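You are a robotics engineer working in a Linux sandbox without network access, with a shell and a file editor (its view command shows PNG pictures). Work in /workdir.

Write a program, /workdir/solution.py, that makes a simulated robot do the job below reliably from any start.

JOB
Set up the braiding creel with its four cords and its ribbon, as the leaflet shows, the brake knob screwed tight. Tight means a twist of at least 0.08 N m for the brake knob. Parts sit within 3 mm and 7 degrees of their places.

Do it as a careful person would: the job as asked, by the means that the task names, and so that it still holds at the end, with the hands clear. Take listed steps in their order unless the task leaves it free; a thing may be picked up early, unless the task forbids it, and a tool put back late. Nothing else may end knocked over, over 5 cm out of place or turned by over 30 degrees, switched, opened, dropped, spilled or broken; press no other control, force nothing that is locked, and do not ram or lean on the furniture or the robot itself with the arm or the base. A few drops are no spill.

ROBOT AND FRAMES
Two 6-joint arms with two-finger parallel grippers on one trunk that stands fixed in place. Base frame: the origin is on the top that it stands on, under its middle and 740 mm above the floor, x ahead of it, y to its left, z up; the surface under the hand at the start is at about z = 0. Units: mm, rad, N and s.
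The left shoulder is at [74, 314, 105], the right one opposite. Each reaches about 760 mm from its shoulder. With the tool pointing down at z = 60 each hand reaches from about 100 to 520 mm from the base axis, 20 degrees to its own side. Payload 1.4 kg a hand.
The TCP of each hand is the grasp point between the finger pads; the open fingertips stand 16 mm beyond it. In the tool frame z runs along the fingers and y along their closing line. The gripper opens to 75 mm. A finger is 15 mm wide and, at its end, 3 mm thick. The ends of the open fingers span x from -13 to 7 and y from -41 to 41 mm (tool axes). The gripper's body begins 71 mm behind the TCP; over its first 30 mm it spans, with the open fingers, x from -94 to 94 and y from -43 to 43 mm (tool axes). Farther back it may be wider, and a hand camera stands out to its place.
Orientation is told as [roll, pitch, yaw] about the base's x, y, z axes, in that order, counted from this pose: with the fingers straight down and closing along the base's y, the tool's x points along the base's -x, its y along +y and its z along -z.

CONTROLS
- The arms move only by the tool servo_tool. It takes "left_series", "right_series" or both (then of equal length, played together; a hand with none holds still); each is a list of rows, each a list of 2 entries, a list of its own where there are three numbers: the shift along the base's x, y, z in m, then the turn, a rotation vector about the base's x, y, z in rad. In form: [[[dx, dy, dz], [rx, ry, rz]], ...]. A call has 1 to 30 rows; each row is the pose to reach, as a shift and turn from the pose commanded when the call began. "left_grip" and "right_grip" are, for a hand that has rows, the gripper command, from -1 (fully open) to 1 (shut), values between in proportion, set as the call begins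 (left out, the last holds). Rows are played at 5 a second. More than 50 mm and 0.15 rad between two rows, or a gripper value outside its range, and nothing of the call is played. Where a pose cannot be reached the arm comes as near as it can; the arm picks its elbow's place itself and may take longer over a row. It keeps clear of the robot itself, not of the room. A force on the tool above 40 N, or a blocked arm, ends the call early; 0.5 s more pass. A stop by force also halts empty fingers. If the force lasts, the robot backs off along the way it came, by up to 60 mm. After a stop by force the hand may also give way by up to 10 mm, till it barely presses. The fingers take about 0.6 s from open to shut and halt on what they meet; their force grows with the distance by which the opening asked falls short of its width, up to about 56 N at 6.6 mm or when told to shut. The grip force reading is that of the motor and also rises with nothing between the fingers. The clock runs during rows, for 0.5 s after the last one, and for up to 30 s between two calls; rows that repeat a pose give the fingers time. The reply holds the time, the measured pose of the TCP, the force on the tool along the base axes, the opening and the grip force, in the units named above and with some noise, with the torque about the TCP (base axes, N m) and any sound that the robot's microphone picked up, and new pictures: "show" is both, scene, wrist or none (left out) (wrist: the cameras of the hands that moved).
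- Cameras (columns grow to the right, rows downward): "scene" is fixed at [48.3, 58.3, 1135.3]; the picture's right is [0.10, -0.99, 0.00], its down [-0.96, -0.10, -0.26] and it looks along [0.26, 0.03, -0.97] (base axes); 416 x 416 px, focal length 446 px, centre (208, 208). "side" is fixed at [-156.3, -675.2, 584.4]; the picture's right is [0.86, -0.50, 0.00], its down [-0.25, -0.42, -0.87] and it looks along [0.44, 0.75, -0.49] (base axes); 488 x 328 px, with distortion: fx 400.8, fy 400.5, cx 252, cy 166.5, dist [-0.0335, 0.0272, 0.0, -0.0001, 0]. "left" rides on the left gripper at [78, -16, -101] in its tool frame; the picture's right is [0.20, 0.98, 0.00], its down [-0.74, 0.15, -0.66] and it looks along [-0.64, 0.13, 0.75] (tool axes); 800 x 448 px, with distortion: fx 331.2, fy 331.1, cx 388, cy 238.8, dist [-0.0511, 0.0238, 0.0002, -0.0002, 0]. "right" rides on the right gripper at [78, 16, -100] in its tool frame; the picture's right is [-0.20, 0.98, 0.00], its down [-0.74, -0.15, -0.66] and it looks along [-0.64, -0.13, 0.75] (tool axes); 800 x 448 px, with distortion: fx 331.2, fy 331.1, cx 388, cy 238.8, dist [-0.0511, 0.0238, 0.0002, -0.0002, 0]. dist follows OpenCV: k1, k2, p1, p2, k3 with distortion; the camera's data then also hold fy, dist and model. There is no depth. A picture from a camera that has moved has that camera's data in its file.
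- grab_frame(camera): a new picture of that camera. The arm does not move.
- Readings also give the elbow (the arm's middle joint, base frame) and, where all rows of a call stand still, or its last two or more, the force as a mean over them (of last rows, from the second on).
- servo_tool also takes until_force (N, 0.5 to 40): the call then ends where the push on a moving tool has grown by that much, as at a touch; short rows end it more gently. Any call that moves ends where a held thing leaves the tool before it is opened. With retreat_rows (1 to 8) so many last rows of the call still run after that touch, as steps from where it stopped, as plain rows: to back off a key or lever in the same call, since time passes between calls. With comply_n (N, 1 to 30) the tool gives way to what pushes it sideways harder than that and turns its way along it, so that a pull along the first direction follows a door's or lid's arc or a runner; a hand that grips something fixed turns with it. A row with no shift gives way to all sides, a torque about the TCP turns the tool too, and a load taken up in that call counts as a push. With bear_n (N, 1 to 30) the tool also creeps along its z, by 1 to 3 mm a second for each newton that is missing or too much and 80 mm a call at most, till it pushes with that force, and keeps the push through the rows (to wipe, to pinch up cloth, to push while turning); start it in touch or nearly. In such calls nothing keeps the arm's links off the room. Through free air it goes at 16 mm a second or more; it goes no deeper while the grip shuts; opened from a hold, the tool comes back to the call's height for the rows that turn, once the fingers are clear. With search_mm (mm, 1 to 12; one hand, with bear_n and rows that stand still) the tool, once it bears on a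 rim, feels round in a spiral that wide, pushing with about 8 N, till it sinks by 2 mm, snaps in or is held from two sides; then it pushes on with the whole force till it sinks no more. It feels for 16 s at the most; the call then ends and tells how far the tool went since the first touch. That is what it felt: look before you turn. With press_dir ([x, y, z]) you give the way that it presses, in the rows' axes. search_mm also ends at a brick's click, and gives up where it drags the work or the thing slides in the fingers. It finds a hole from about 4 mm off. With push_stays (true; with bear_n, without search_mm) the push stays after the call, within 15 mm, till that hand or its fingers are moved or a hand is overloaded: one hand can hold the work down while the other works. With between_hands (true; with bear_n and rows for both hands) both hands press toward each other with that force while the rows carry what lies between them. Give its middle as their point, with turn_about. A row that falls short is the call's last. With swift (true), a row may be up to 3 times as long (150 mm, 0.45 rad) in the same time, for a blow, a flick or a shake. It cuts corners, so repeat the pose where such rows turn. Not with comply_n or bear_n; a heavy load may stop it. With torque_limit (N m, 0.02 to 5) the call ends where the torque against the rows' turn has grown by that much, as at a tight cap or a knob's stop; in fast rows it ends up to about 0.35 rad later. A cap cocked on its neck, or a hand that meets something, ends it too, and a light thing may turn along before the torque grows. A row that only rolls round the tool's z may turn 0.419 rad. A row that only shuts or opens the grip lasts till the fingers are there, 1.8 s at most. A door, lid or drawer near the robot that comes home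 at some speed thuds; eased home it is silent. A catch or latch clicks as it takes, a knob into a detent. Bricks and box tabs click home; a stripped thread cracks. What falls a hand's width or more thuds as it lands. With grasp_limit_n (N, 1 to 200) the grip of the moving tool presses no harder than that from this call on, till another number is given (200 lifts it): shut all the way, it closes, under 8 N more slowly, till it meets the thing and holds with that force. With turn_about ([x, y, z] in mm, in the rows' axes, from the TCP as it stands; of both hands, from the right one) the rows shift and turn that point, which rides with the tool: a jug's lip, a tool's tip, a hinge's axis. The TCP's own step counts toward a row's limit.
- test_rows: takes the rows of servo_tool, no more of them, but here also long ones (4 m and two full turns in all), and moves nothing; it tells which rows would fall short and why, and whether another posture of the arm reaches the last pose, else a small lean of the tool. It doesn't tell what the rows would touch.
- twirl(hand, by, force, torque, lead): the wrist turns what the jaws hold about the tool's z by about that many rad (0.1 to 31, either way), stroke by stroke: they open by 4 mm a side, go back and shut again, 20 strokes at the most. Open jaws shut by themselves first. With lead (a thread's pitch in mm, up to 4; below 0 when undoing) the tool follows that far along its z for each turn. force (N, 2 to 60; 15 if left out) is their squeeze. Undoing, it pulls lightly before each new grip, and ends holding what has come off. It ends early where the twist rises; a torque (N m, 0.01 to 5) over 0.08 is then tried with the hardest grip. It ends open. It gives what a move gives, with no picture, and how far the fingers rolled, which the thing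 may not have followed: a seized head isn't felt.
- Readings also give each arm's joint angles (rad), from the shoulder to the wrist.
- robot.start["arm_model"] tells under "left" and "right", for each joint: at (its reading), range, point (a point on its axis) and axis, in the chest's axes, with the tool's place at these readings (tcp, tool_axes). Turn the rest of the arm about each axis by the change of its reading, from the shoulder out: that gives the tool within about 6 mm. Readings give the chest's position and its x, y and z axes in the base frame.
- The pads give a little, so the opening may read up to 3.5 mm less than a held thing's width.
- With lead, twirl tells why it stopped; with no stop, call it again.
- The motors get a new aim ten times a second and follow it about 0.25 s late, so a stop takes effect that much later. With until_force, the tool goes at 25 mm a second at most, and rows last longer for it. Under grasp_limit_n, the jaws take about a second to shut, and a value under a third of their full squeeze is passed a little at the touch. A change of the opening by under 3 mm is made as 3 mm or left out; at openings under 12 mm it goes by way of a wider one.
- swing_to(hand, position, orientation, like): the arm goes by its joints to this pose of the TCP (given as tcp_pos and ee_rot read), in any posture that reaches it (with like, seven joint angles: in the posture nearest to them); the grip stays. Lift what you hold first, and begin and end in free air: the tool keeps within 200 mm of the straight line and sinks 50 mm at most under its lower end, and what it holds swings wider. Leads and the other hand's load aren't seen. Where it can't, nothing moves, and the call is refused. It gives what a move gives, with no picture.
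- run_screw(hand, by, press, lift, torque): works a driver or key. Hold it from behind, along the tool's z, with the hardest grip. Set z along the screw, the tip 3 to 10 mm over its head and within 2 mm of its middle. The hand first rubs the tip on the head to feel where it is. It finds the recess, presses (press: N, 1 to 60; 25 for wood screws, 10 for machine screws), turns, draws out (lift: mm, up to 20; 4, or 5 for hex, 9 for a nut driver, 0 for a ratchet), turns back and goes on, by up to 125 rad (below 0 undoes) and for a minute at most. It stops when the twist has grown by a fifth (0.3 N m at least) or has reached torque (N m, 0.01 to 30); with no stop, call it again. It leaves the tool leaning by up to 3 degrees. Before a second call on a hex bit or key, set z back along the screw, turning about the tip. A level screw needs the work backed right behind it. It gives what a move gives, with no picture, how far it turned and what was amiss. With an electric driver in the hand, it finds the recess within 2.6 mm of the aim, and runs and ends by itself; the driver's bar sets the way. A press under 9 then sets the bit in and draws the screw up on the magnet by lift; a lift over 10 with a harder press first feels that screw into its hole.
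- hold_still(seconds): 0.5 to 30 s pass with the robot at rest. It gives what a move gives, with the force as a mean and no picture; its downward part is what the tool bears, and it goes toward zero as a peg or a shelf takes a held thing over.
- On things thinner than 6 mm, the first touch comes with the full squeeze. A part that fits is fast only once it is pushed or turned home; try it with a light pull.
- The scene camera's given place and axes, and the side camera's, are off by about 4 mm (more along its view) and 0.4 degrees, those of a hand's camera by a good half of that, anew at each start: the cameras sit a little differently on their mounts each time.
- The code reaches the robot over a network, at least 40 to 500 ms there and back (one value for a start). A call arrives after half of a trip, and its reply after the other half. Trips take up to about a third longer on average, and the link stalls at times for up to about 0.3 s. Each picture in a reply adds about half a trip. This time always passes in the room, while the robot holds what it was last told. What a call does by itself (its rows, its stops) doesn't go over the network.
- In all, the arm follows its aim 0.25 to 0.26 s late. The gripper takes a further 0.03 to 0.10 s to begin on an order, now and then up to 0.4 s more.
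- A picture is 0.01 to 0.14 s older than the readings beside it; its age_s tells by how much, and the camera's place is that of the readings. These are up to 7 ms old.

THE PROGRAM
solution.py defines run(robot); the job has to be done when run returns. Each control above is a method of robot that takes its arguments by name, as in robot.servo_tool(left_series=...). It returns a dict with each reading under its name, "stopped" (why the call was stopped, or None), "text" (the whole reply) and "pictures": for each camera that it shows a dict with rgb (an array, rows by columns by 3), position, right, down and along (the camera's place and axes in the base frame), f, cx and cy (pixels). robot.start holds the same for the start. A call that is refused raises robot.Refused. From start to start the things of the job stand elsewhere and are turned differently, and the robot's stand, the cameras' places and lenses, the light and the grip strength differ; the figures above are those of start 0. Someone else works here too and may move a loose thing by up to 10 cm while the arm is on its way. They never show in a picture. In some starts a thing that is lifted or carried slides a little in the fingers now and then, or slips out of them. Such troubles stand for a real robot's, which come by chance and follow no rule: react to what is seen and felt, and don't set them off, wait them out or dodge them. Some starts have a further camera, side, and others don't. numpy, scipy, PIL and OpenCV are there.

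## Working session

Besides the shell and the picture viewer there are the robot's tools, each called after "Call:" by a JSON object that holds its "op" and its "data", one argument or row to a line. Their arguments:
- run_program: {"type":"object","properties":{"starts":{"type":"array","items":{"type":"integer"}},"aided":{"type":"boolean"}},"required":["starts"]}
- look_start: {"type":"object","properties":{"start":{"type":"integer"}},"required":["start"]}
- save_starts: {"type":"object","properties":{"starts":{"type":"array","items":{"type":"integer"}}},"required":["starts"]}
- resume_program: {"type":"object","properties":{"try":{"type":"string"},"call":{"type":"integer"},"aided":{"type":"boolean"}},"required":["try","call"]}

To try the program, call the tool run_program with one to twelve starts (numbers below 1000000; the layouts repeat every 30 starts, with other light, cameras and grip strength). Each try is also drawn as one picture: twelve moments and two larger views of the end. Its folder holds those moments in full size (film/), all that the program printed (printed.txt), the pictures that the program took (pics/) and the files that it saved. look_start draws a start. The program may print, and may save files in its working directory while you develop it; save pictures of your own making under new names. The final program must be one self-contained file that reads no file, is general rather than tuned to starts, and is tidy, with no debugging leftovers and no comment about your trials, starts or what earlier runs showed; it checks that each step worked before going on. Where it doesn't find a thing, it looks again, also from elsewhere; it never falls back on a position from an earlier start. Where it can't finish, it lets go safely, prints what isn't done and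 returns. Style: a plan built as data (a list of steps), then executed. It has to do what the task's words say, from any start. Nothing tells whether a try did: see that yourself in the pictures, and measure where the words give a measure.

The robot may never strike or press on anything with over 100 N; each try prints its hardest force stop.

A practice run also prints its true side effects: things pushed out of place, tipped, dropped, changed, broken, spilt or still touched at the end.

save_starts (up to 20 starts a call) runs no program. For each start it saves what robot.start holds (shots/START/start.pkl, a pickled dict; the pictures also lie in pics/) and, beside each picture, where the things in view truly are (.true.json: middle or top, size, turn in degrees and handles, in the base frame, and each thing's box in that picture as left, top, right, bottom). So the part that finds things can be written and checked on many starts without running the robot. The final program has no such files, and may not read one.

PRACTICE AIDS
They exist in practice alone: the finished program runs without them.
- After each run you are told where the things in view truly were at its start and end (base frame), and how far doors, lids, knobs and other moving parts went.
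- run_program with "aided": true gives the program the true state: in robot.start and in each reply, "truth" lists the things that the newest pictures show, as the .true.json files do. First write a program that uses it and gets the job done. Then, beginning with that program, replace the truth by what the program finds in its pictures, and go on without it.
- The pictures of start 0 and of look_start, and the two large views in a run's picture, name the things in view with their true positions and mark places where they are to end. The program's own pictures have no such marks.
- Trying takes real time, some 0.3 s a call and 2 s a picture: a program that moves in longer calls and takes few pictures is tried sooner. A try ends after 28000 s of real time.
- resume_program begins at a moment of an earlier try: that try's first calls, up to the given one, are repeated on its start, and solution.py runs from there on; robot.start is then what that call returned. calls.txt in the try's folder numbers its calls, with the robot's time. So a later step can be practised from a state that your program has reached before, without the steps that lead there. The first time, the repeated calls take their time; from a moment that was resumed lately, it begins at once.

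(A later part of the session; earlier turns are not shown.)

```bash
cd /workdir; cat src/f_arm.py src/g_bench.py
```

```text
# ---------------------------------------------------------------- arms

JOINTS = [0, 1, 3, 4, 5, 6]     # the six of the seven listed joints that move
OFFSET, FLEX, PLAY, STAND, TIP, STRAY = (slice(i, i + 6) for i in range(0, 36, 6))
STRAY_SIZE = np.repeat([0.7, 0.002], 3)
FIRST_SPREAD = np.diag(np.r_[[0.045] * 6, [0.015] * 6, [0.0015] * 6, 18, 12, 6, [0.015] * 3,
                             [2] * 3, [0.005] * 3, STRAY_SIZE] ** 2)
FRICTION = np.array([[4, 3, 12, 9, 11, 13], [0, 11, 0, 14, 8, 0]]) / 1000       # plain, and for each unit of lever
DROOP = np.array([[0, 3, -3, 0, 0, 0], [0, -5, 0, -16, -21, -25]]) / 1000


def shifted(lever):
    """Maps a twist about one point to the same twist about a point that far from it."""
    M = np.eye(6)
    M[:3, 3:] = cross(np.eye(3), lever).T
    return M


class Linkage:
    """An arm's geometry, with a Kalman filter over the ways in which its readings are off."""

    def __init__(self, start, side, stand):
        """stand is the pose of the robot's base frame."""
        model, chest = start["arm_model"][side], stand @ pose(start["chest position"])
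        self.zero, self.range = np.array(model["at"])[JOINTS], np.array(model["range"])[JOINTS]
        self.axes = unit(np.array(model["axis"])[JOINTS]) @ chest[:3, :3].T
        self.pivots = apply(chest, model["point"])[JOINTS]
        self.flange = chest @ pose(model["tcp"], Rotation.from_matrix(np.transpose(model["tool_axes"])).as_matrix())
        self.stand = stand
        self.screws = np.zeros((6, 4, 4))
        self.screws[:, :3, :3] = cross(np.eye(3), self.axes[:, None])
        self.screws[:, :3, 3] = cross(self.pivots, self.axes)
        self.errors = np.zeros(36)
        self.errors[PLAY] = -0.001
        self.spread = FIRST_SPREAD.copy()

    def chain(self, q):
        """The nominal tool pose at these joint angles, its Jacobian and the joints' places."""
        a = (q - self.zero)[:, None, None]
        frames = np.array(list(accumulate(
            np.eye(4) + np.sin(a) * self.screws + (1 - np.cos(a)) * self.screws @ self.screws, np.matmul)))
        T = frames[-1] @ self.flange
        axes = (frames[:, :3, :3] @ self.axes[..., None])[..., 0]
        pivots = (frames[:, :3, :3] @ self.pivots[..., None])[..., 0] + frames[:, :3, 3]
        return T, np.hstack([cross(axes, T[:3, 3] - pivots), axes]).T, pivots

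    def angles(self, T, q):
        """The joint angles near q for a nominal tool pose, or None."""
        scale = np.repeat([1, 200], 3)
        for _ in range(25):
            now, jacobian, _ = self.chain(q)
            miss, jacobian = gap(T, now) * scale, jacobian * scale[:, None]
            if np.abs(miss).max() < 0.01:
                return q
            step = np.linalg.solve(jacobian.T @ jacobian + 4 * np.eye(6), jacobian.T @ miss)
            q = q + step * min(1, 0.5 / np.abs(step).max())
        return None

    def heading(self, p):
        """The direction from the shoulder to a point."""
        return np.arctan2(p[1] - self.pivots[0, 1], p[0] - self.pivots[0, 0])

    def levers(self, q):
        return -self.chain(q)[1][2] / 300

    def bias(self, q, lean):
        """How far the links lie from the motors' readings, having last moved the way of lean."""
        return self.errors[OFFSET] + self.errors[FLEX] * self.levers(q) + self.errors[PLAY] * lean

    def ends(self):
        """The errors of the shoulder's place and of the tool's on the wrist."""
        shoulder = pose(self.pivots[1])
        return nudged(shoulder, self.errors[STAND]) @ inverse(shoulder), nudged(np.eye(4), self.errors[TIP])

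    def tool_at(self, q):
        """The true tool pose at these true joint angles."""
        stand, tip = self.ends()
        return nudged(stand @ self.chain(q)[0] @ tip, self.errors[STRAY])

    def solve(self, T, q=None, margin=0.04):
        """The true joint angles for a true tool pose, or None where it is out of reach."""
        stand, tip = self.ends()
        if q is None:
            swing = self.heading(T[:3, 3]) - self.heading(self.pivots[3])
            roll = (np.arctan2(-T[0, 1], T[1, 1]) - self.heading(T[:3, 3]) + np.pi) % (2 * np.pi) - np.pi
            q = np.array([self.zero[0] + swing * self.axes[0, 2], 0.4, 1.3, 1.1, np.pi / 2, roll])
        q = self.angles(inverse(stand) @ nudged(T, -self.errors[STRAY]) @ inverse(tip), q)
        return q if q is not None and self.leeway(q) > margin else None

    def posture(self, heading, shoulder, elbow, roll):
        """Joint angles with the wrist bent far down; the heading counts outward from straight ahead."""
        q = np.array([-heading, shoulder, elbow, 1.47, np.pi / 2, roll])
        return q + self.bias(q, 0) * (0, 0, 0, 1, 0, 0)

    def leeway(self, q):
        """How far the nearest joint is from its limit."""
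        read = q - self.bias(q, 0)
        return min((read - self.range[:, 0]).min(), (self.range[:, 1] - read).min())

    def sensitivity(self, q, lean, point):
        """How the errors shift and turn a point that rides with the tool."""
        T, jacobian, _ = self.chain(q)
        return shifted(point - T[:3, 3]) @ np.hstack([
            jacobian, jacobian * self.levers(q), jacobian * lean, shifted(T[:3, 3] - self.pivots[1]),
            np.kron(np.eye(2), T[:3, :3]), np.eye(6)])

    def travelled(self, distance):
        """The error that the model leaves unexplained changes along the way."""
        keep = np.ones(36)
        keep[STRAY] = np.exp(-distance / 150)
        self.errors *= keep
        self.spread *= np.outer(keep, keep)
        self.spread[STRAY, STRAY] += np.diag((1 - keep[STRAY] ** 2) * STRAY_SIZE ** 2)

    def learn(self, H, expected, twist, left):
        """Takes in that a pose of covariance expected was found off by twist, with covariance left."""
        gain = self.spread @ H.T @ np.linalg.inv(expected)
        self.errors += gain @ twist
        self.spread -= gain @ (expected - left) @ gain.T


class Arm(Linkage):
    """Moves an arm along true joint angles, leading each joint by what its friction holds back."""

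    def __init__(self, robot, side, stand):
        super().__init__(robot.start, side, stand)
        self.robot, self.side = robot, side
        self.lean = np.zeros(6)
        self.trim = np.zeros((2, 6))
        self.held, self.grasp, self.stopped = None, np.eye(4), True
        self.take(robot.start)
        self.aim = self.read
        self.mount = self.find_mount(View(robot.start["pictures"][side]))

    def find_mount(self, view):
        """The camera's pose on the hand, from where the fingers show in its picture."""
        view.T, fingers = MOUNTS[self.side], Body(finger_edges(self.width), np.eye(4))
        fit([(view, fingers)], {view: firmness(2.5, 0.004)}, blurs=(8, 5, 3, 2, 1))
        return view.T

    def take(self, reply):
        self.reply, self.width = reply, reply[self.side + "_width"]
        R = Rotation.from_euler("xyz", reply[self.side + "_ee_rot"]).as_matrix() @ TOOL_DOWN
        rough = np.array(reply[self.side + "_joint angles"])[JOINTS]
        self.read = self.angles(self.stand @ pose(reply[self.side + "_tcp_pos"], R), rough)
        return reply

    @property
    def q(self):
        return self.read + self.bias(self.read + self.bias(self.read, self.lean), self.lean)

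    @property
    def tool(self):
        return self.tool_at(self.q)

    @property
    def twist(self):
        """The torque on the tool about the vertical, the wrist's own friction included."""
        return self.reply[self.side + "_moment"][2]

    def told(self, aim):
        """The tool pose that the robot is told for these aims of its motors."""
        return inverse(self.stand) @ self.chain(aim)[0]

    def settle_aim(self):
        """Tells the robot its present pose outright, since rows count from what it was last told."""
        aim = self.read + self.lag(self.q, np.zeros(6))
        T = self.told(aim)
        rpy = Rotation.from_matrix(T[:3, :3] @ TOOL_DOWN).as_euler("xyz")
        self.take(self.robot.swing_to(hand=self.side, position=T[:3, 3].tolist(), orientation=rpy.tolist(),
                                      like=list(self.reply[self.side + "_joint angles"])))
        self.aim, self.stopped = aim, False

    def send(self, aims, width=None, **options):
        """Plays the motors' aims as rows."""
        steps = [self.aim]
        for aim in aims:
            size = np.linalg.norm(gap(self.told(aim), self.told(steps[-1])).reshape(2, 3), axis=1)
            steps += list(np.linspace(steps[-1], aim, int(max(size / (45, 0.13))) + 2)[1:])
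        poses = [self.told(aim) for aim in steps]
        if width is not None:
            options[self.side + "_grip"] = 1 - width / 37.5
        for first in range(0, len(poses) - 1, 30):
            twists = [gap(T, poses[first]) for T in poses[first + 1:first + 31]]
            options[self.side + "_series"] = [[(t[:3] / 1000).tolist(), t[3:].tolist()] for t in twists]
            if self.take(self.robot.servo_tool(**options))["stopped"]:
                self.aim, self.stopped = self.read, True
                raise Trouble(f"the {self.side} arm was stopped: {self.reply['stopped']}")
        self.aim = steps[-1]

    def lag(self, q, push):
        """How far each motor's aim has to lead it when pushed that way (-1, 0 or 1)."""
        levers = self.levers(q)
        return (DROOP[0] + DROOP[1] * levers + push * (FRICTION[0] + FRICTION[1] * np.abs(levers))
                + (self.trim[0] * (1 - push) + self.trim[1] * (1 + push)) / 2)

    def follow(self, path, free=True, **options):
        """Goes through these joint angles; in free air it also learns the joints' lag."""
        before, aims = self.tool, []
        last, run = self.q, np.zeros(6)
        for q in path:
            step = np.where(np.abs(q - last) > 0.001, q - last, 0)
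            run, last = np.where(run * step < 0, 0, run) + step, last + step
            self.lean = np.where(run, np.sign(run), self.lean)
            aims.append(q - self.bias(q, self.lean) + self.lag(q, np.sign(run)))
        self.send(aims + aims[-1:], **options)
        surprise = self.aim - self.read - self.lag(last, np.sign(run))
        for j in np.flatnonzero(free * np.abs(run) > 0.015):
            self.trim[int(run[j] > 0), j] += 0.25 * np.clip(surprise[j], -0.008, 0.008)
        self.travelled(stride(self.tool, before))

    def line(self, goal, step, q=None):
        """Joint angles along a straight way of the tool to the goal, or None."""
        q = self.q if q is None else q
        start, path = self.tool_at(q), []
        for share in np.linspace(0, 1, int(stride(goal, start) / step) + 2)[1:]:
            q = self.solve(nudged(start, share * gap(goal, start)), q, margin=0.02)
            if q is None:
                return None
            path.append(q)
        return path

    def go(self, goal, step=30, **options):
        path = self.line(goal, step)
        if path is None:
            raise Trouble(f"the {self.side} arm cannot reach there")
        self.follow(path, **options)

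    def grip(self, width, **options):
        """Opens or shuts the fingers, the arm at rest."""
        self.send([self.aim] * 5, width=width, **options)

    def picture(self):
        """A new view of the hand's camera, posed as the filter expects it."""
        self.send([self.aim], show="wrist")
        view = View(self.reply["pictures"][self.side])
        view.T = self.tool @ self.mount
        view.riders = [(hand_shape(round(self.width)), inverse(self.mount))]
        return view
# ---------------------------------------------------------------- what is where

BLUE_SPOTS = np.array(list(product(range(-145, 150, 20), range(-490, 370, 20), [BOARD_TOP])))
CLOSE = (6, 4, 2.5, 1.5, 1, 0.7)


class Bench:
    """The fixtures, the leaflet and the parts as last seen."""

    def __init__(self, picture):
        """Finds the robot's own stand from a fixed camera's picture of the board."""
        self.fixtures, self.parts, self.blues = fixtures(), [], {}
        self.leaflet = Body(leaflet_shape(), pose((BOARD[0][1] + 15, np.mean(BOARD[1]), 0)))
        view = View(picture)
        given, options = view.T, []
        for seed in range(4):
            view.T = pose((-350, -130, 0)) @ given
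            spread = np.linalg.inv(firmness((70, 70, 1), (0.001, 0.001, 0.1)))
            T = match_board(view, spread, seed) @ inverse(given)
            stand = pose(T[:3, 3] * (1, 1, 0), turn(turn_of(T[:3, :3]) * Z))
            self.scene = stand @ given
            options.append((self.overview(picture).support(self.fixtures, self.fixtures)[0], stand, self.scene))
        _, self.stand, self.scene = max(options, key=lambda option: option[0])

    @property
    def bodies(self):
        return [*self.fixtures, self.leaflet, *self.parts]

    def loose(self, kind=None):
        return [part for part in self.parts if not part.seat and kind in (None, part.kind)]

    def empty(self, seats):
        return [seat for seat in seats if all(part.seat is not seat for part in self.parts)]

    def balance(self, view, camera):
        """Counts the view's tints from the board's blue."""
        spots = BLUE_SPOTS[view.sees(BLUE_SPOTS, self.bodies)]
        if view.placed and len(spots) > 150:
            self.blues[camera] = np.median(sample(view.tints, view.project(spots)), axis=0)
        view.tints -= self.blues.get(camera, 0)

    def overview(self, picture):
        """The fixed camera's view, fitted to the board and the base."""
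        view = View(picture)
        view.T, view.placed = self.scene, True
        fit([(view, b) for b in self.fixtures], {view: firmness((6, 6, 5), 0.007)}, self.bodies, (4, 3, 2, 1, 0.7))
        self.scene = view.T
        self.balance(view, "scene")
        return view

    def look(self, arm):
        """Takes a picture with the hand's camera and learns from it where the hand truly is."""
        view = arm.picture()
        start, H = view.T, arm.sensitivity(arm.q, arm.lean, view.p)
        marks, options = self.fixtures + [p for p in self.parts if p.seat and p.kind is SPINDLE], []
        if arm.held:
            arm.held.T = arm.tool @ arm.grasp
        for seed, more in enumerate((0, 0, 0.002, 0.02, 0.02, 0.2, 0.2)):
            view.T, spread = start, arm.spread + more * FIRST_SPREAD
            expected = H @ spread @ H.T + np.linalg.inv(firmness(0.25, 0.0008))
            doubt = view.focal[0] * np.sqrt(np.diag(expected) @ np.repeat([200.0 ** -2, 1], 3) / 3)
            guesses = [(view, match_board(view, expected, seed))] if doubt > 8 else []
            blurs = np.geomspace(np.clip(1.5 * doubt, 2, 6) + 2 * (seed > 0), 0.7, 6)
            left = fit([(view, b) for b in marks], {view: np.linalg.inv(expected)}, self.bodies, blurs, guesses)[view]
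            borne, count = view.support(marks, self.bodies)
            options.append((borne - 0.5 * count - 60 * (doubt > 8) - 30 * (more > 0), view.T, spread, expected, left))
            if borne > 0.72 * count or count < 120:
                break
        merit, view.T, spread, expected, left = max(options, key=lambda option: option[0])
        if merit > 0:
            arm.spread, view.placed = spread, True
            arm.learn(H, expected, gap(view.T, start), left)
        else:
            view.T = start
        self.balance(view, arm.side)
        if arm.held:
            arm.held.T = view.T @ inverse(arm.mount) @ arm.grasp
        return view

    def locate(self, part, view, firm, blurs=CLOSE, guesses=()):
        """Fits a part to the view; returns the share of its edges that are borne out."""
        fit([(view, part)], {part: firm}, self.bodies, blurs, guesses)
        return view.share(part, self.bodies)

    def find_leaflet(self, views):
        options = []
        for y in np.arange(-200, 60, 25):
            leaflet = Body(self.leaflet.shape, pose((BOARD[0][1] + 28, y, 0)))
            fit([(view, leaflet) for view in views], {leaflet: firmness((15, 15, 0.5), (0.002, 0.002, 0.04))},
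                self.fixtures, (12, 8, 5, 3, 1.5))
            options.append((sum(view.support([leaflet], self.fixtures)[0] for view in views), leaflet))
        self.leaflet = max(options, key=lambda option: option[0])[1]

    def room(self, points, but=None):
        """How far the points are from what is fast and from what could be knocked over."""
        fast = self.fixtures + [p for p in self.parts if p.seat and p is not but]
        loose = [p for p in self.loose() if p is not but] + [self.leaflet]
        return min(clearance(points, fast), points[:, 2].min()), clearance(points, loose)
```

```bash
cd /workdir; cat src/h_plan.py
```

```text
# ---------------------------------------------------------------- choosing grasps and ways

HOVER = 35.0        # the hand looks at a part from this far above its grasp
CRUISE = 150.0      # an empty hand travels at least this high
TILTS = np.radians([0, 8, 16, 24, 32, 42, 52, 60, 68, 78, 88, 98, 110, 122, 134])
PEDESTAL = Shape().drum(48, 0, 170)
SPOTS = [(x, y) for y in (-160, -205, -115, 175, 235, 115) for x in (-65, -5, -125, 55)]


@dataclass(eq=False)
class Seat:
    """Where a part belongs: its foot first meets the mating piece at the height entry and ends at home."""
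    kind: Kind
    at: tuple
    entry: float
    home: float

    @property
    def T(self):
        return pose((*self.at, self.home))

    def holds(self, part):
        """Whether the part sits here; the knob counts anywhere along its thread."""
        off, play = part.p - self.T[:3, 3], self.entry - self.home if self.kind is KNOB else 3
        return part.kind is self.kind and np.hypot(*off[:2]) < 4 and -3 < off[2] < play and part.axis[2] > 0.993


@dataclass
class Carry:
    """One arm takes a part and sets it at a pose; grasp is the part's pose in the tool frame."""
    arm: Arm
    part: Part
    grasp: np.ndarray
    width: float
    source: np.ndarray
    goal: np.ndarray
    cost: float
    seat: Seat = None

    @property
    def opening(self):
        return opening(self.width)


def opening(width):
    return min(width + 16, 75)


def spins(kind, T):
    """The poses that look the same as T; in the first the part's y lies level."""
    if kind is COMB:
        return [T, T @ pose(R=turn(np.pi * Z))]
    if abs(T[2, 2]) > 0.999:
        return [T @ pose(R=turn(a * Z)) for a in np.radians(np.arange(0, 360, 15))]
    angles = np.arange(0, 360, 15) if abs(T[2, 2]) > 0.8 else (0, 180, 20, -20, 160, 200)
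    both = [T, flipped(kind, T)] if kind.reversible and abs(T[2, 2]) < 0.5 else [T]
    return [T @ pose(R=turn((np.arctan2(T[2, 1], T[2, 0]) + a) * Z)) for T in both for a in np.radians(angles)]


def way_up(tool):
    """The direction nearest to up in which the open fingers pass a part between them."""
    return unit(Z - tool[2, 1] * tool[:3, 1])


class Planner:
    """Weighs the ways of carrying one part while all else stays where it is."""

    def __init__(self, bench, arms, part):
        self.bench, self.arms, self.part, self.known = bench, arms, part, {}

    def awkwardness(self, arm, tool, width, rise):
        """What speaks against this tool pose, reached from rise above it: infinite where it can't be."""
        if tool[2, 2] > -0.15 or abs(tool[2, 1]) > 0.55:
            return np.inf
        points = apply(tool, hand_points(opening(width)))
        points = np.vstack([points + h * way_up(tool) for h in (0, 0.4 * rise, rise)])
        fast, loose = self.bench.room(points, self.part)
        own = clearance(points, [Body(PEDESTAL, pose(arm.pivots[0] * (1, 1, 0)))])
        if fast < 0.5 or loose < 2 or own < 5 or (q := arm.solve(tool)) is None:
            return np.inf
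        if (top := arm.solve(pose(rise * way_up(tool)) @ tool, q)) is None:
            return np.inf
        leeway = min(arm.leeway(q), arm.leeway(top))
        tips = self.bench.room(points[np.abs(points - tool[:3, 3]).max(axis=1) > 40], self.part)[0]
        gaze = (tool @ arm.mount)[2, 2]
        short = np.maximum([(4 - fast) / 4, (14 - min(loose, tips)) / 5, (25 - own) / 15, (0.2 - leeway) / 0.1,
                            (gaze + 0.35) / 0.3], 0)
        bends = np.array([np.arccos(-tool[2, 2]), q[4] - np.pi / 2, 0.45 * q[5], 2 * tool[2, 1]])
        return short @ short + bends @ bends

    def best_spin(self, arm, grasp, width, T, rise):
        """The least awkward of the poses that look the same as T, and its cost."""
        key = (arm, T.tobytes(), grasp.tobytes(), rise)
            heading, best = arm.heading(T[:3, 3]), (np.inf, None)

            def roll(spun):
                closing = spun[:3, :3] @ grasp[1, :3]
                return np.arccos(np.clip(closing[:2] @ (-np.sin(heading), np.cos(heading)), -1, 1))

            if np.linalg.norm(T[:3, 3] - arm.pivots[1]) < 660:
                for spun in sorted(spins(self.part.kind, T), key=roll):
                    if roll(spun) > 2.3 or 0.2 * roll(spun) ** 2 > best[0]:
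                        break
                    best = min(best, (self.awkwardness(arm, spun @ inverse(grasp), width, rise), spun),
                               key=lambda option: option[0])
            self.known[key] = best

    def grasp(self, pinch, tilt, T):
        """The part's pose in a hand that leans by tilt from its axis, the tips clear of what it rests on at T.

        None where the fingers would meet the part elsewhere.
        """
        key = (pinch, tilt, *T[2, 2:].round(2))
            x, z, width = pinch
            grasp = pose(PINCH) @ inverse(pose((x, 0, z), leaning(0, tilt)))
            tool = min((spun @ inverse(grasp) for spun in spins(self.part.kind, T)), key=lambda tool: tool[2, 2])
            tips = apply(tool, hand_points(opening(width))[:12])
            for back in np.arange(0, 4.6, 0.5):
                if self.bench.room(tips - back * tool[:3, 2], self.part)[0] > 1.7:
                    break
            grasp = pose(back * Z) @ grasp
            free = hand_shape(width).distance(apply(grasp, self.part.shape.creases[:, :3])).min() > -0.6
            self.known[key] = grasp if free else None

    def carry(self, source, goal, seat=None, limit=np.inf):
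        """The best way to take the part from source to goal in one grasp, or None."""
        best, kind, order = None, self.part.kind, -1 if seat else 1
        ends = [(source, HOVER), (goal, max(seat.entry - seat.home + 14, HOVER) if seat else HOVER)]
        slants = np.arccos(np.clip([source[2, 2], goal[2, 2]], -1, 1))
        if self.bench.room(apply(goal, kind.shape.creases[::4, :3]), self.part)[1] < (4 if seat else 28):
            return None
        for tilt, (rank, pinch), sign, arm in product(sorted(TILTS, key=lambda tilt: abs(tilt - slants.mean())),
                                                      enumerate(kind.pinches), (1, -1), self.arms):
            costs, poses = np.r_[(tilt - slants) ** 2, 0.5 * (sign < 0) + 0.5 * rank], [None, None]
            if costs.max() > 1.7 or (sign < 0 and tilt == 0) or (seat and kind is KNOB and tilt > 0.15):
                continue
            if costs.sum() >= limit or (grasp := self.grasp(pinch, sign * tilt, source)) is None:
                continue
            for end in (0, 1)[::order]:
                if costs.sum() < limit:
                    costs[end], poses[end] = self.best_spin(arm, grasp, pinch[2], *ends[end])
            if costs.sum() < limit:
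                limit = costs.sum()
                best = Carry(arm, self.part, grasp, pinch[2], *poses, limit, seat)
        return best

    def rests(self):
        """Poses in which the part could be put down on the way."""
        kind, poses = self.part.kind, []
        for spot in np.array(SPOTS):
            if ground(spot[None])[0] == BOARD_TOP:
                if kind is not SPINDLE or self.part.axis[2] > 0.9:
                    poses.append(pose((*spot, BOARD_TOP)))
                if self.part.axis[2] < 0.9:
                    poses += [lying(kind, spot, a) for a in np.radians(np.arange(0, 360, 30))]
        return [T for T in poses if clearance(apply(T, kind.shape.creases[::4, :3]) + 3 * Z, self.bench.fixtures) > 1]

    def relay(self, seat, limit):
        """The first of the best two carries that take the part to the seat, or None."""
        best = None
        for tried, T in enumerate(self.rests()):
            if best and best.cost < 3 + 0.08 * tried:
                break
            way = 1.5 + (np.linalg.norm(self.part.p - T[:3, 3]) + np.linalg.norm(T[:2, 3] - seat.at)) / 400
            first = self.carry(self.part.T, T, None, limit - way)
            second = first and self.carry(T, seat.T, seat, limit - way - first.cost)
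            if second:
                best = first
                limit = best.cost = way + first.cost + second.cost
        return best

    def aside(self, wanted):
        """The best carry that puts the part down well away from the wanted places, or None."""
        best = None
        for T in self.rests():
            if np.linalg.norm(T[:3, 3] - wanted, axis=1).min() > 150:
                best = self.carry(self.part.T, T, None, best.cost - 0.3 if best else 12) or best
        return best


def plan_next(bench, arms, seats):
    """The next carry toward filling one of these seats, which take parts of one kind and are listed by preference."""
    planners = [Planner(bench, arms, part) for part in bench.loose(seats[0].kind)]
    best, limit = None, 14
    for (rank, seat), planner in product(enumerate(seats), planners):
        if carry := planner.carry(planner.part.T, seat.T, seat, limit - 2 * rank):
            best, limit = carry, carry.cost + 2 * rank
    for planner in planners if limit > 4 else []:
        if carry := planner.relay(seats[0], min(limit - 1, 25) if best else 25):
            best, limit = carry, carry.cost + 1
    if best:
        return best
    wanted = np.array([seats[0].T[:3, 3]] + [planner.part.middle for planner in planners])
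    for part in sorted(bench.loose(), key=lambda part: part.distance(wanted).min()):
        if part.kind is not COMB and part.distance(wanted).min() < 110:
            if carry := Planner(bench, arms, part).aside(wanted):
                return carry
    raise Trouble(f"no way to bring a {seats[0].kind.name} to its place")


def plan_way(bench, arm, goal, width):
    """Joint angles from here to the goal's, the shoulder lifting the hand as far as need be."""
    points = hand_points(width)
    if arm.held:
        points = np.vstack([points, apply(arm.grasp, arm.held.shape.creases[::6, :3])])

    def room(q):
        fast, loose = bench.room(apply(arm.tool_at(q), points), arm.held)
        return min(fast + 4, loose)

    ends, best = [arm.q, goal], (-np.inf, None)
    spare = [min(room(q), 22) for q in ends]
    lowest = min(arm.tool_at(q)[2, 3] for q in ends) if arm.held else CRUISE
    for height in lowest + np.arange(0, 200, 25):
        tops = [q - np.eye(6)[1] * max(height - arm.tool_at(q)[2, 3], 0) / abs(300 * arm.levers(q)[1]) for q in ends]
        path, least = [], np.inf
        for a, b, need in ((ends[0], tops[0], spare[0] - 1), (*tops, 20), (tops[1], goal, spare[1] - 1)):
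            count = int(np.ceil(max(stride(arm.tool_at(a), arm.tool_at(b)) / 25, np.abs(a - b).max() / 0.1)))
            leg = list(np.linspace(a, b, count + 1)[1:])
            least = min([least] + [room(q) - need for q in leg])
            path += leg
        if least >= 0:
            return path
        best = max(best, (least, path), key=lambda option: option[0])
    if best[0] < -12:
        raise Trouble(f"the {arm.side} arm has no clear way")
    return best[1]


def plan_vantages(bench, arms, view, target, count):
    """Postures, clear above all parts, from which a hand's camera sees the target well and from different sides."""
    spots, options = target + np.array(list(product((-35, 0, 35), (-35, 0, 35), (0, 30)))), []
    reaches = ((-0.8, 2.1), (-0.4, 1.87), (-0.05, 1.65), (0.25, 1.4), (0.5, 1.07), (0.7, 0.75))
    for arm, turned_by, reach, roll in product(arms, np.linspace(-0.6, 0.6, 7), reaches, np.linspace(-1.2, 1.2, 7)):
        q = arm.posture(np.clip(-arm.axes[0, 2] * arm.heading(target) + turned_by, -1.2, 1.5), *reach, roll)
        view.T = arm.tool_at(q) @ arm.mount
        view.riders = [(hand_shape(round(arm.width)), inverse(arm.mount))]
        points = apply(arm.tool_at(q), hand_points(round(arm.width)))
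        if np.linalg.norm(view.p - target) < 480 and points[:, 2].min() > 115 and min(bench.room(points)) > 25:
            seen = view.sees(spots, bench.bodies) & view.inside(view.project(spots), 25)
            options.append((seen.mean() ** 2 / np.linalg.norm(view.p - target), unit(view.p - target), arm, q))
    chosen = []
    while options and len(chosen) < count:
        chosen.append(max(options, key=lambda o: o[0] * min([0.45] + [np.linalg.norm(o[1] - c[1]) for c in chosen])))
    return [option[2:] for option in chosen]
```

```bash
cd /workdir; cat src/i_work.py; cat xc.py devtail.py
```

```text
# ---------------------------------------------------------------- handling parts

PARKED = (1.2, -0.4, 1.8, 0)
OUTLOOKS = {
    "left": [(0, -0.8, 2.05, 0), (0.4, -0.8, 2.05, -1), (0, -0.4, 1.8, 0.5), (-0.5, -0.1, 1.55, 0),
             (0.2, -0.1, 1.55, -0.7), (0.15, 0.2, 1.3, 0)],
    "right": [(-0.4, -0.4, 1.8, 0), (-0.5, -0.8, 2.05, 0.6), (-0.8, -0.8, 2.05, 0), (-0.8, -0.1, 1.55, 0),
              (-0.4, 0.2, 1.3, 0), (0, -0.3, 1.7, 0)]}
SQUEEZE, TWIST_SQUEEZE = 28, 22
THREAD_START, PITCH, STROKE, TIGHT = 110, 1.25, 1.7, 0.1
FEELERS = [np.zeros(3)] * 3 + [r * turn(2.4 * i * Z)[0] for i, r in enumerate(np.sqrt(np.arange(2, 18, 1.3)))]


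class Worker:
    def __init__(self, robot):
        self.robot, self.bench = robot, Bench(robot.start["pictures"]["scene"])
        self.arms = [Arm(robot, side, self.bench.stand) for side in ("left", "right")]
        self.carry, self.first_grasp, self.last_view, self.tried = None, None, None, set()

    # ---- getting about

    def swing(self, arm, q, width=None):
        for other in self.arms:
            if other is not arm and other.tool[2, 3] < 400 and abs(other.q[0] + PARKED[0]) > 0.1:
                self.park(other)
        arm.follow(plan_way(self.bench, arm, q, round(max(width or 0, arm.width))) or [q], width=width)

    def park(self, arm):
        q = arm.posture(*PARKED)
        if np.abs(q - arm.q).max() > 0.1:
            arm.follow(plan_way(self.bench, arm, q, round(arm.width)))

    def travel(self, arm, T, width=None):
        q = arm.solve(T, margin=0.02)
        if q is None:
            raise Trouble(f"the {arm.side} arm cannot reach there")
        self.swing(arm, q, width)

    def close_in(self, arm, goal, tolerance):
        """Corrects the tool's place until it is that near to the goal."""
        for _ in range(3):
            if np.linalg.norm(gap(arm.tool, goal)[:3] * (1, 1, 0.6)) > tolerance:
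                arm.go(goal)

    def rise(self, arm, height):
        for share in (1, 0.7, 0.4):
            if path := arm.line(pose(share * height * way_up(arm.tool)) @ arm.tool, 8):
                return arm.follow(path, free=False)

    def wake(self):
        """Lifts both hands clear of the parts before anything is known about these."""
        for arm in self.arms:
            with suppress(Trouble):
                arm.follow([arm.q - 0.15 * np.eye(6)[1]], free=False)
        self.free_hands()

    # ---- finding the parts

    def peer(self, target, count):
        """Close views of a place."""
        views = []
        for arm, q in plan_vantages(self.bench, self.arms, self.last_view, target, count):
            self.swing(arm, q)
            views.append(self.bench.look(arm))
        return views

    def outlook(self):
        """Views of the whole table."""
        views = []
        for arm in self.arms:
            for posture in OUTLOOKS[arm.side]:
                self.swing(arm, arm.posture(*posture), 75)
                views.append(self.bench.look(arm))
            self.park(arm)
        self.last_view = copy(views[-1])
        views.append(self.bench.overview(self.robot.grab_frame(camera="scene")["pictures"]["scene"]))
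        return [view for view in views if view.placed]

    def strays(self, views):
        """The parts that were fitted but that these views do not show in their places."""
        marks = {part: sum(view.support([part], self.bench.bodies) for view in views)
                 for part in self.bench.parts if part.seat}
        return [part for part, (borne, count) in marks.items() if borne < 0.35 * count - 5]

    def survey(self, seats):
        """Finds all parts that are not in their places; a doubtful or fallen one is looked at from near."""
        bench, views = self.bench, self.outlook()
        bench.parts = [part for part in bench.parts if part.seat]
        strays = self.strays(views)
        bench.parts = [part for part in bench.parts if part not in strays]
        bench.find_leaflet(views[1::2])
        search = Search(views, bench.bodies)
        for kind in KINDS:
            missing, doubts = kind.count - sum(part.kind is kind for part in bench.parts), 0
            likely = [seat.T for seat in bench.empty(seats) if seat.kind is kind and seat in self.tried]
            likely += [COMB_STORE] * (kind is COMB)
            for lead in search.leads(kind, missing + 7, likely=likely) if missing else []:
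                credit = search.credit(lead)
                if not missing or credit < 0.28 or doubts > 3:
                    continue
                if credit < 0.56 or not lead.flat or lead.axis[2] < 0.99:
                    near = Search(self.peer(lead.middle, 3), bench.bodies)
                    area = lead.middle[:2, None] + (-50, 50)
                    leads = near.leads(kind, 5, area, [lead.T] * lead.flat) if near.views else []
                    if not leads or near.credit(leads[0]) < 0.45:
                        doubts += 1
                        continue
                    lead = leads[0]
                bench.parts.append(lead)
                search.explain(lead)
                missing -= 1

    def inspect(self):
        """A last look at the whole creel."""
        if self.strays(self.peer(np.array([0, 0, 70.0]), 3)):
            raise Trouble("a part has left its place")

    # ---- taking and putting down

    def take(self, carry):
        """Shuts the fingers on the part."""
        arm, part, bench = carry.arm, carry.part, self.bench
        part.T, self.carry = carry.source, carry
        firm = firmness((5, 5, 1), (0.003, 0.003, 0.05)) if part.flat else firmness(2.5, 0.06)

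        def grasping(height=0.0):
            tool = part.T @ inverse(carry.grasp)
            return pose(height * way_up(tool)) @ tool

        def sight(blurs):
            view, guess = bench.look(arm), part.T
            part.T = carry.source
            if bench.locate(part, view, firm, blurs, [(part, guess)]) < 0.42 or apart(part.kind, part.T, guess) > 9:
                raise Trouble(f"the {part.kind.name} is not where it was")
            return view

        self.travel(arm, grasping(HOVER), carry.opening)
        sight(CLOSE)
        self.close_in(arm, grasping(HOVER), 2.5)
        arm.go(grasping(4), step=8)
        sight(CLOSE[2:])
        arm.go(grasping())
        self.close_in(arm, grasping(), 1.2)
        arm.grip(0, grasp_limit_n=SQUEEZE)
        if all(abs(arm.width - width + 1) > 4 for _, _, width in part.kind.pinches):
            raise Trouble(f"the fingers did not close on the {part.kind.name}")
        carry.width = arm.width + 1
        if part.axis[2] < 0.99:
            firm = firmness(2.5, 0.1)
        arm.grasp = self.first_grasp = arm.mount @ inverse(sight(CLOSE[1:]).T) @ part.T
        arm.held = part

    def check_hold(self, arm):
        if abs(arm.width - self.carry.width + 1) > 4:
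            raise Trouble(f"the {self.carry.part.kind.name} has left the fingers")

    def regard(self, arm, foot=None):
        """Looks at how the part lies in the fingers, in which it may slide; foot is the height at which it touches."""
        view, part, options = self.bench.look(arm), arm.held, []
        self.check_hold(arm)
        guess, tool = part.T, view.T @ inverse(arm.mount)
        slant = 0.004 if self.carry.source[2, 2] > 0.999 else 0.03
        firms = [(0, firmness((0.6, 0.6, 3), slant)), (0.03, firmness(4, slant)), (0.12, firmness(4, 0.12))]
        for doubt, firm in firms if foot is None else [(0, firmness((3, 3, 0.4), 0.01))]:
            part.T = tool @ self.first_grasp if foot is None else raised(guess, foot - guess[2, 3])
            options.append((self.bench.locate(part, view, firm, guesses=[(part, guess)]) - doubt, part.T))
        share, part.T = max(options, key=lambda option: option[0])
        if share < 0.3:
            part.T = guess
        arm.grasp = inverse(tool) @ part.T
        if foot is not None:
            self.first_grasp = arm.grasp

    @staticmethod
    def holding(arm, T, foot):
        """The tool pose that holds the part over T with its foot at that height."""
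        return raised(T, foot - T[2, 3]) @ inverse(arm.grasp)

    @staticmethod
    def foot(arm):
        return (arm.tool @ arm.grasp)[2, 3]

    def let_go(self, arm):
        part = arm.held
        arm.grip(self.carry.opening)
        arm.held = None
        self.rise(arm, HOVER)
        return part, self.bench.look(arm)

    def set_down(self, arm, T):
        self.rise(arm, 24)
        self.travel(arm, self.holding(arm, T, T[2, 3] + 20))
        self.regard(arm)
        arm.go(self.holding(arm, T, T[2, 3] - 2), step=4, free=False)
        arm.held.T, arm.held.flat = T, True
        part, view = self.let_go(arm)
        if self.bench.locate(part, view, RESTING) < 0.42:
            raise Trouble(f"the {part.kind.name} did not stay where it was put")

    # ---- fitting parts into their places

    def enter(self, arm, T, seat, depth):
        """Lowers the part that far into its seat; where it only lands on the rim, it is corrected and tried again."""
        self.tried.add(seat)
        self.rise(arm, 24)
        self.travel(arm, self.holding(arm, T, seat.entry + 14))
        self.regard(arm)
        for attempt, feeler in enumerate(FEELERS):
            aimed = pose(feeler) @ T
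            arm.go(self.holding(arm, aimed, seat.entry + 8), step=4, free=attempt == 0)
            arm.go(self.holding(arm, aimed, seat.entry + 3), step=3)
            if attempt < 3:
                self.regard(arm)
            self.close_in(arm, self.holding(arm, aimed, seat.entry + 3), 0.8)
            arm.go(self.holding(arm, aimed, seat.entry - depth - 3), step=3, free=False)
            if self.foot(arm) < seat.entry - depth:
                return
            if attempt < 2:
                self.regard(arm, seat.entry)
            self.rise(arm, 6)
        raise Trouble(f"the {seat.kind.name} does not go in")

    def confirm(self, part, view, seat):
        """Checks by the picture that the part has come to rest in its seat."""
        for views in (lambda: [view], lambda: self.peer(seat.T[:3, 3], 2)):
            part.T, seen = self.carry.goal, views()
            fit([(v, part) for v in seen], {part: firmness((1, 1, 3), 0.01)}, self.bench.bodies, CLOSE)
            if max(v.share(part, self.bench.bodies) for v in seen) > 0.42 and seat.holds(part):
                part.T, part.seat = self.carry.goal, seat
                return
        raise Trouble(f"the {part.kind.name} does not sit in its place")

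    def insert(self, arm, T, seat):
        self.enter(arm, T, seat, 6)
        for foot in np.linspace(seat.entry - 9, seat.home - 1.5, int(np.ceil((seat.entry - seat.home) / 14)) + 1)[1:]:
            arm.go(self.holding(arm, T, foot), step=4, free=False)
            if self.foot(arm) > foot + 7:       # it binds in the fingers, and slides home by itself once let go
                arm.go(arm.tool, free=False)
                break
        arm.held.T = T
        self.confirm(*self.let_go(arm), seat)

    def sweep(self, arm, T, angles):
        """Turns the tool about the axis of the knob, which stands at T; returns the angle reached."""
        path, q = [], arm.q
        for angle in angles:
            q = arm.solve(T @ pose(R=turn(angle * Z)) @ inverse(arm.grasp), q)
            if q is None:
                break
            path.append(q)
        if not path:
            raise Trouble("the wrist cannot turn the knob")
        arm.follow(path, free=False)
        return angles[len(path) - 1]

    def screw(self, arm, T, seat):
        """Starts the knob on its stud and turns it until the wrist feels the stop twice in a row."""
        if seat.holds(arm.held):
            T = arm.held.T
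        else:
            self.enter(arm, T, seat, seat.entry - THREAD_START - 1.6)
            T = raised(T, THREAD_START - seat.home)
        knob, arm.held, angle, drags, twists = arm.held, None, 0, [], [0]
        for stroke in range(24):
            knob.T = T
            if stroke:
                angle = self.sweep(arm, T, np.arange(angle, STROKE + 0.05, 0.1))
            drags.append(abs(arm.twist))
            arm.grip(0, grasp_limit_n=TWIST_SQUEEZE)
            self.check_hold(arm)
            for end in (0, -STROKE)[stroke == 0:]:
                start, angle = angle, self.sweep(arm, T, np.arange(angle, end - 0.05, -0.1))
                T = raised(T, max(PITCH * (angle - start) / (2 * np.pi), seat.home - T[2, 3]))
                twists.append(arm.twist)
                if tight := min(twists[-2:]) > np.median(drags) + TIGHT:
                    break
            arm.grip(self.carry.opening)
            if tight:
                self.rise(arm, HOVER)
                return self.confirm(knob, self.bench.look(arm), seat)
            if stroke % 3 == 0:
                self.bench.look(arm)
        raise Trouble("the knob does not get tight")

    def fill(self, seats):
        """Fills all these seats, by way of other places where one grasp will not do."""
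        for _ in range(4 * len(seats) + 1):
            for seat, part in product(seats, self.bench.loose()):
                if seat.holds(part) and part.kind is not KNOB:
                    part.seat = seat
            if not self.bench.empty(seats):
                return
            if not self.bench.loose(seats[0].kind):
                raise Trouble(f"no {seats[0].kind.name} is to be seen")
            carry = plan_next(self.bench, self.arms, self.bench.empty(seats))
            self.take(carry)
            if not carry.seat:
                self.set_down(carry.arm, carry.goal)
            elif carry.part.kind is KNOB:
                self.screw(carry.arm, carry.goal, carry.seat)
            else:
                self.insert(carry.arm, carry.goal, carry.seat)
        raise Trouble("the parts do not get to their places")

    # ---- after trouble

    def put_back(self, arm):
        if arm.held:
            arm.grip(0)
            self.check_hold(arm)
            self.set_down(arm, self.carry.source)

    def back_off(self, arm):
        arm.held = None
        if self.carry and arm is self.carry.arm and arm.tool[2, 3] < CRUISE:
            arm.grip(max(self.carry.opening, arm.width))
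            self.rise(arm, 50)

    def free_hands(self):
        """Puts back what is still held, opens the fingers and goes clear."""
        for step, arm in product((self.put_back, self.back_off, self.park), self.arms):
            with suppress(Trouble, self.robot.Refused):
                if arm.stopped:
                    arm.settle_aim()
                step(arm)


# ---------------------------------------------------------------- the job

ATTEMPTS = 12
PLAN = [
    ("the ribbon bobbin on the post", [Seat(RIBBON, POST, 113, 73)]),
    ("the brake disc on the post", [Seat(DISC, POST, 113, 91)]),
    ("the brake knob screwed tight", [Seat(KNOB, POST, 113, 102.3)]),
    ("the four spindles in their holes", [Seat(SPINDLE, at, PLATE_TOP, 17) for at in HOLES]),
    ("the four cord bobbins on the spindles", [Seat(BOBBIN, at, 101, 43) for at in HOLES]),
    ("the comb in its slot", [Seat(COMB, SLOT, RAIL_TOP, 33)]),
]


def run(robot):
    worker = Worker(robot)
    worker.wake()
    for _ in range(ATTEMPTS):
        try:
            worker.survey([seat for _, seats in PLAN for seat in seats])
            for _, seats in PLAN:
                worker.fill(seats)
            worker.inspect()
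            break
        except (Trouble, robot.Refused) as trouble:
            print(f"Looking again: {trouble}")
        finally:
            worker.free_hands()
    left = [name for name, seats in PLAN if worker.bench.empty(seats)]
    print("Not done: " + "; ".join(left) if left else "The creel is set up.")

HT={'spindle':84,'comb':54,'cord bobbin':50,'ribbon bobbin':18,'brake disc':11,'brake knob':21}
TK={'creel spindle':SPINDLE,'guide comb':COMB,'cord bobbin':BOBBIN,'ribbon bobbin':RIBBON,'brake disc':DISC,'brake knob':KNOB}
K3=np.repeat([1,1e3],3)
def truth_parts(robot,T=None):
    t=[t for t in robot.start['truth'] if t['name']=='creel base'][0]; S=inverse(pose([*t['centre'][:2],0],turn(np.radians(t['yaw'])*Z))); out=[]
    for t in T or robot.start['truth']:
        if t['name'] in TK:
            k=TK[t['name']]; p=Part(k,S@pose(t['centre'],turn(np.radians(t['yaw'])*Z))@pose(-HT[k.name]/2*Z)); p.t=t; out.append(p)
    return out
def showc(c):
    f=lambda T:np.degrees(c.arm.solve(T@inverse(c.grasp),margin=-1)[5]).round()
    return '%s %s t%d p%d r%d/%d c%.1f %s>%s%s'%(c.part.kind.name,c.arm.side[0].upper(),np.degrees(np.arctan2(-c.grasp[0,2],-c.grasp[2,2])).round(),c.width,f(c.source),f(c.goal),c.cost,c.source[:3,3].round().astype(int),c.goal[:3,3].round().astype(int),' seat' if c.seat else '')
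def instrument(robot):
    global plan_next
    n=lambda:'#%d'%(len(robot.log)-1)
    def tr(part):
        if not robot.truth: return ''
        c=[p for p in truth_parts(robot,robot.truth) if p.kind is part.kind]
        if not c: return ''
        p=min(c,key=lambda p:np.linalg.norm(p.middle-part.middle)); return 'err %s tilt %s/%.0f'%((apply(part.T,HT[part.kind.name]/2*Z)-apply(p.T,HT[p.kind.name]/2*Z)).round(1),p.t['tilt'],np.degrees(np.arccos(np.clip(part.axis[2],-1,1))))
    p0=Arm.picture
    def picture(s):
        v=p0(s); v.T0=v.T; v.n=len(robot.log)-1; return v
    Arm.picture=picture
    l0=Bench.look
    def look(s,arm):
        v=l0(s,arm); P(' look',arm.side[0],n(),'' if v.placed else 'UNPLACED',(gap(v.T,v.T0)*K3).round(1),'%.0f/%d'%tuple(v.support(s.fixtures,s.bodies)),('held %.0f/%d '%tuple(v.support([arm.held],s.bodies))+str(arm.held.p.round(1))+tr(arm.held)) if arm.held else ''); return v
    Bench.look=look
    c0=Bench.locate
    def locate(s,part,*a,**k):
        T=part.T; r=c0(s,part,*a,**k); P('  locate',part.kind.name,'%.2f'%r,(gap(part.T,T)*K3).round(1),part.p.round(1),tr(part)); return r
    Bench.locate=locate
    def state(arm,t):
        r=arm.reply; h=arm.side; P('    ',n(),t,'F',r[h+'_contact_force'],'M',r[h+'_moment'],'w',r[h+'_width'],r[h+'_finger_force'],'' if not arm.held else (arm.tool@arm.grasp)[:3,3].round(1))
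    g0=Arm.go
    def go(s,T,*a,**k):
        g0(s,T,*a,**k); state(s,'miss %s'%(gap(s.tool,T)*K3).round(1))
    Arm.go=go
    r0=Arm.grip
    def grip(s,*a,**k): r0(s,*a,**k); state(s,'grip')
    Arm.grip=grip
    w0=Worker.sweep
    def sweep(s,arm,*a,**k): r=w0(s,arm,*a,**k); state(arm,'sweep %.1f'%r); return r
    Worker.sweep=sweep
    n0=plan_next
    def plan_next(*a):
        t=_time.process_time(); c=n0(*a); P('=====',n(),showc(c),'%.0fs'%(_time.process_time()-t)); return c
    s0=Worker.survey
    def survey(s,*a):
        t=_time.process_time(); s0(s,*a); P('===== survey',n(),'%.0fs'%(_time.process_time()-t),'leaflet',s.bench.leaflet.p.round())
        for p in s.bench.loose(): P('   found',p.kind.name,p.p.round(1),p.flat,tr(p))
    Worker.survey=survey
    st0=Worker.strays
    def strays(s,views):
        P('  seated',' '.join('%s %.0f/%d'%(p.kind.name[-6:],*sum(v.support([p],s.bench.bodies) for v in views)) for p in s.bench.parts if p.seat)); return st0(s,views)
    Worker.strays=strays
    le0=Search.leads
    def leads(s,kind,*a,**k):
        r=le0(s,kind,*a,**k); P('  leads',kind.name,len(s.views),' '.join('%.2f%s t%.0f'%(s.credit(p),p.middle.round().astype(int),np.degrees(np.arccos(np.clip(p.axis[2],-1,1)))) for p in r[:kind.count+2])); return r
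    Search.leads=leads
    t0=Trouble.__init__
    def tinit(s,*a): t0(s,*a); P('===== TROUBLE',n(),*a)
    Trouble.__init__=tinit
    return state
def main(robot):
    instrument(robot); _run(robot)
ATTEMPTS=5


import pickle, traceback, time as _time
np.set_printoptions(precision=3, suppress=True, linewidth=200)
_LOG = open('dev.txt', 'w') if 'OFFLINE' not in globals() else None
def P(*a):
    if _LOG is None: print(*a)
    else: print(*a, file=_LOG, flush=True)
def _slim(r):
    if not isinstance(r, dict): return r
    r = dict(r)
    if 'pictures' in r: r['pictures'] = {k: {a: b for a, b in p.items() if a != 'rgb'} for k, p in r['pictures'].items()}
    return r
class Proxy:
    def __init__(s, robot):
        s.r = robot; s.start = robot.start; s.Refused = robot.Refused; s.log = [('start', {}, _slim(robot.start))]; s.truth = robot.start.get('truth')
    def __getattr__(s, name):
        def call(**kw):
            try: rep = getattr(s.r, name)(**kw)
            except s.Refused as e:
                s.log.append((name, kw, str(e))); P('REFUSED', name, e); raise
            s.log.append((name, kw, _slim(rep)))
            if rep.get('truth'): s.truth = rep['truth']
            extra = [l for l in rep.get('text', '').split('\n') if not l.startswith(('left_', 'right_', 'chest', 'time', 'left joints', 'right joints'))]
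            if name != 'grab_frame' and (extra or rep.get('stopped')): P('  #%d %s:' % (len(s.log) - 1, name), ' | '.join(extra)[:400], rep.get('stopped'))
            return rep
        return call
_run = globals().get('run')
def run(robot):
    px = Proxy(robot); t = _time.process_time()
    try: (globals().get('main') or _run)(px)
    except Exception:
        P(traceback.format_exc()); print(traceback.format_exc()[-600:])
    finally:
        P('cpu %.0f s, %d calls' % (_time.process_time() - t, len(px.log) - 1))
        if _LOG is not None: pickle.dump(px.log, open('log.pkl', 'wb'))
```

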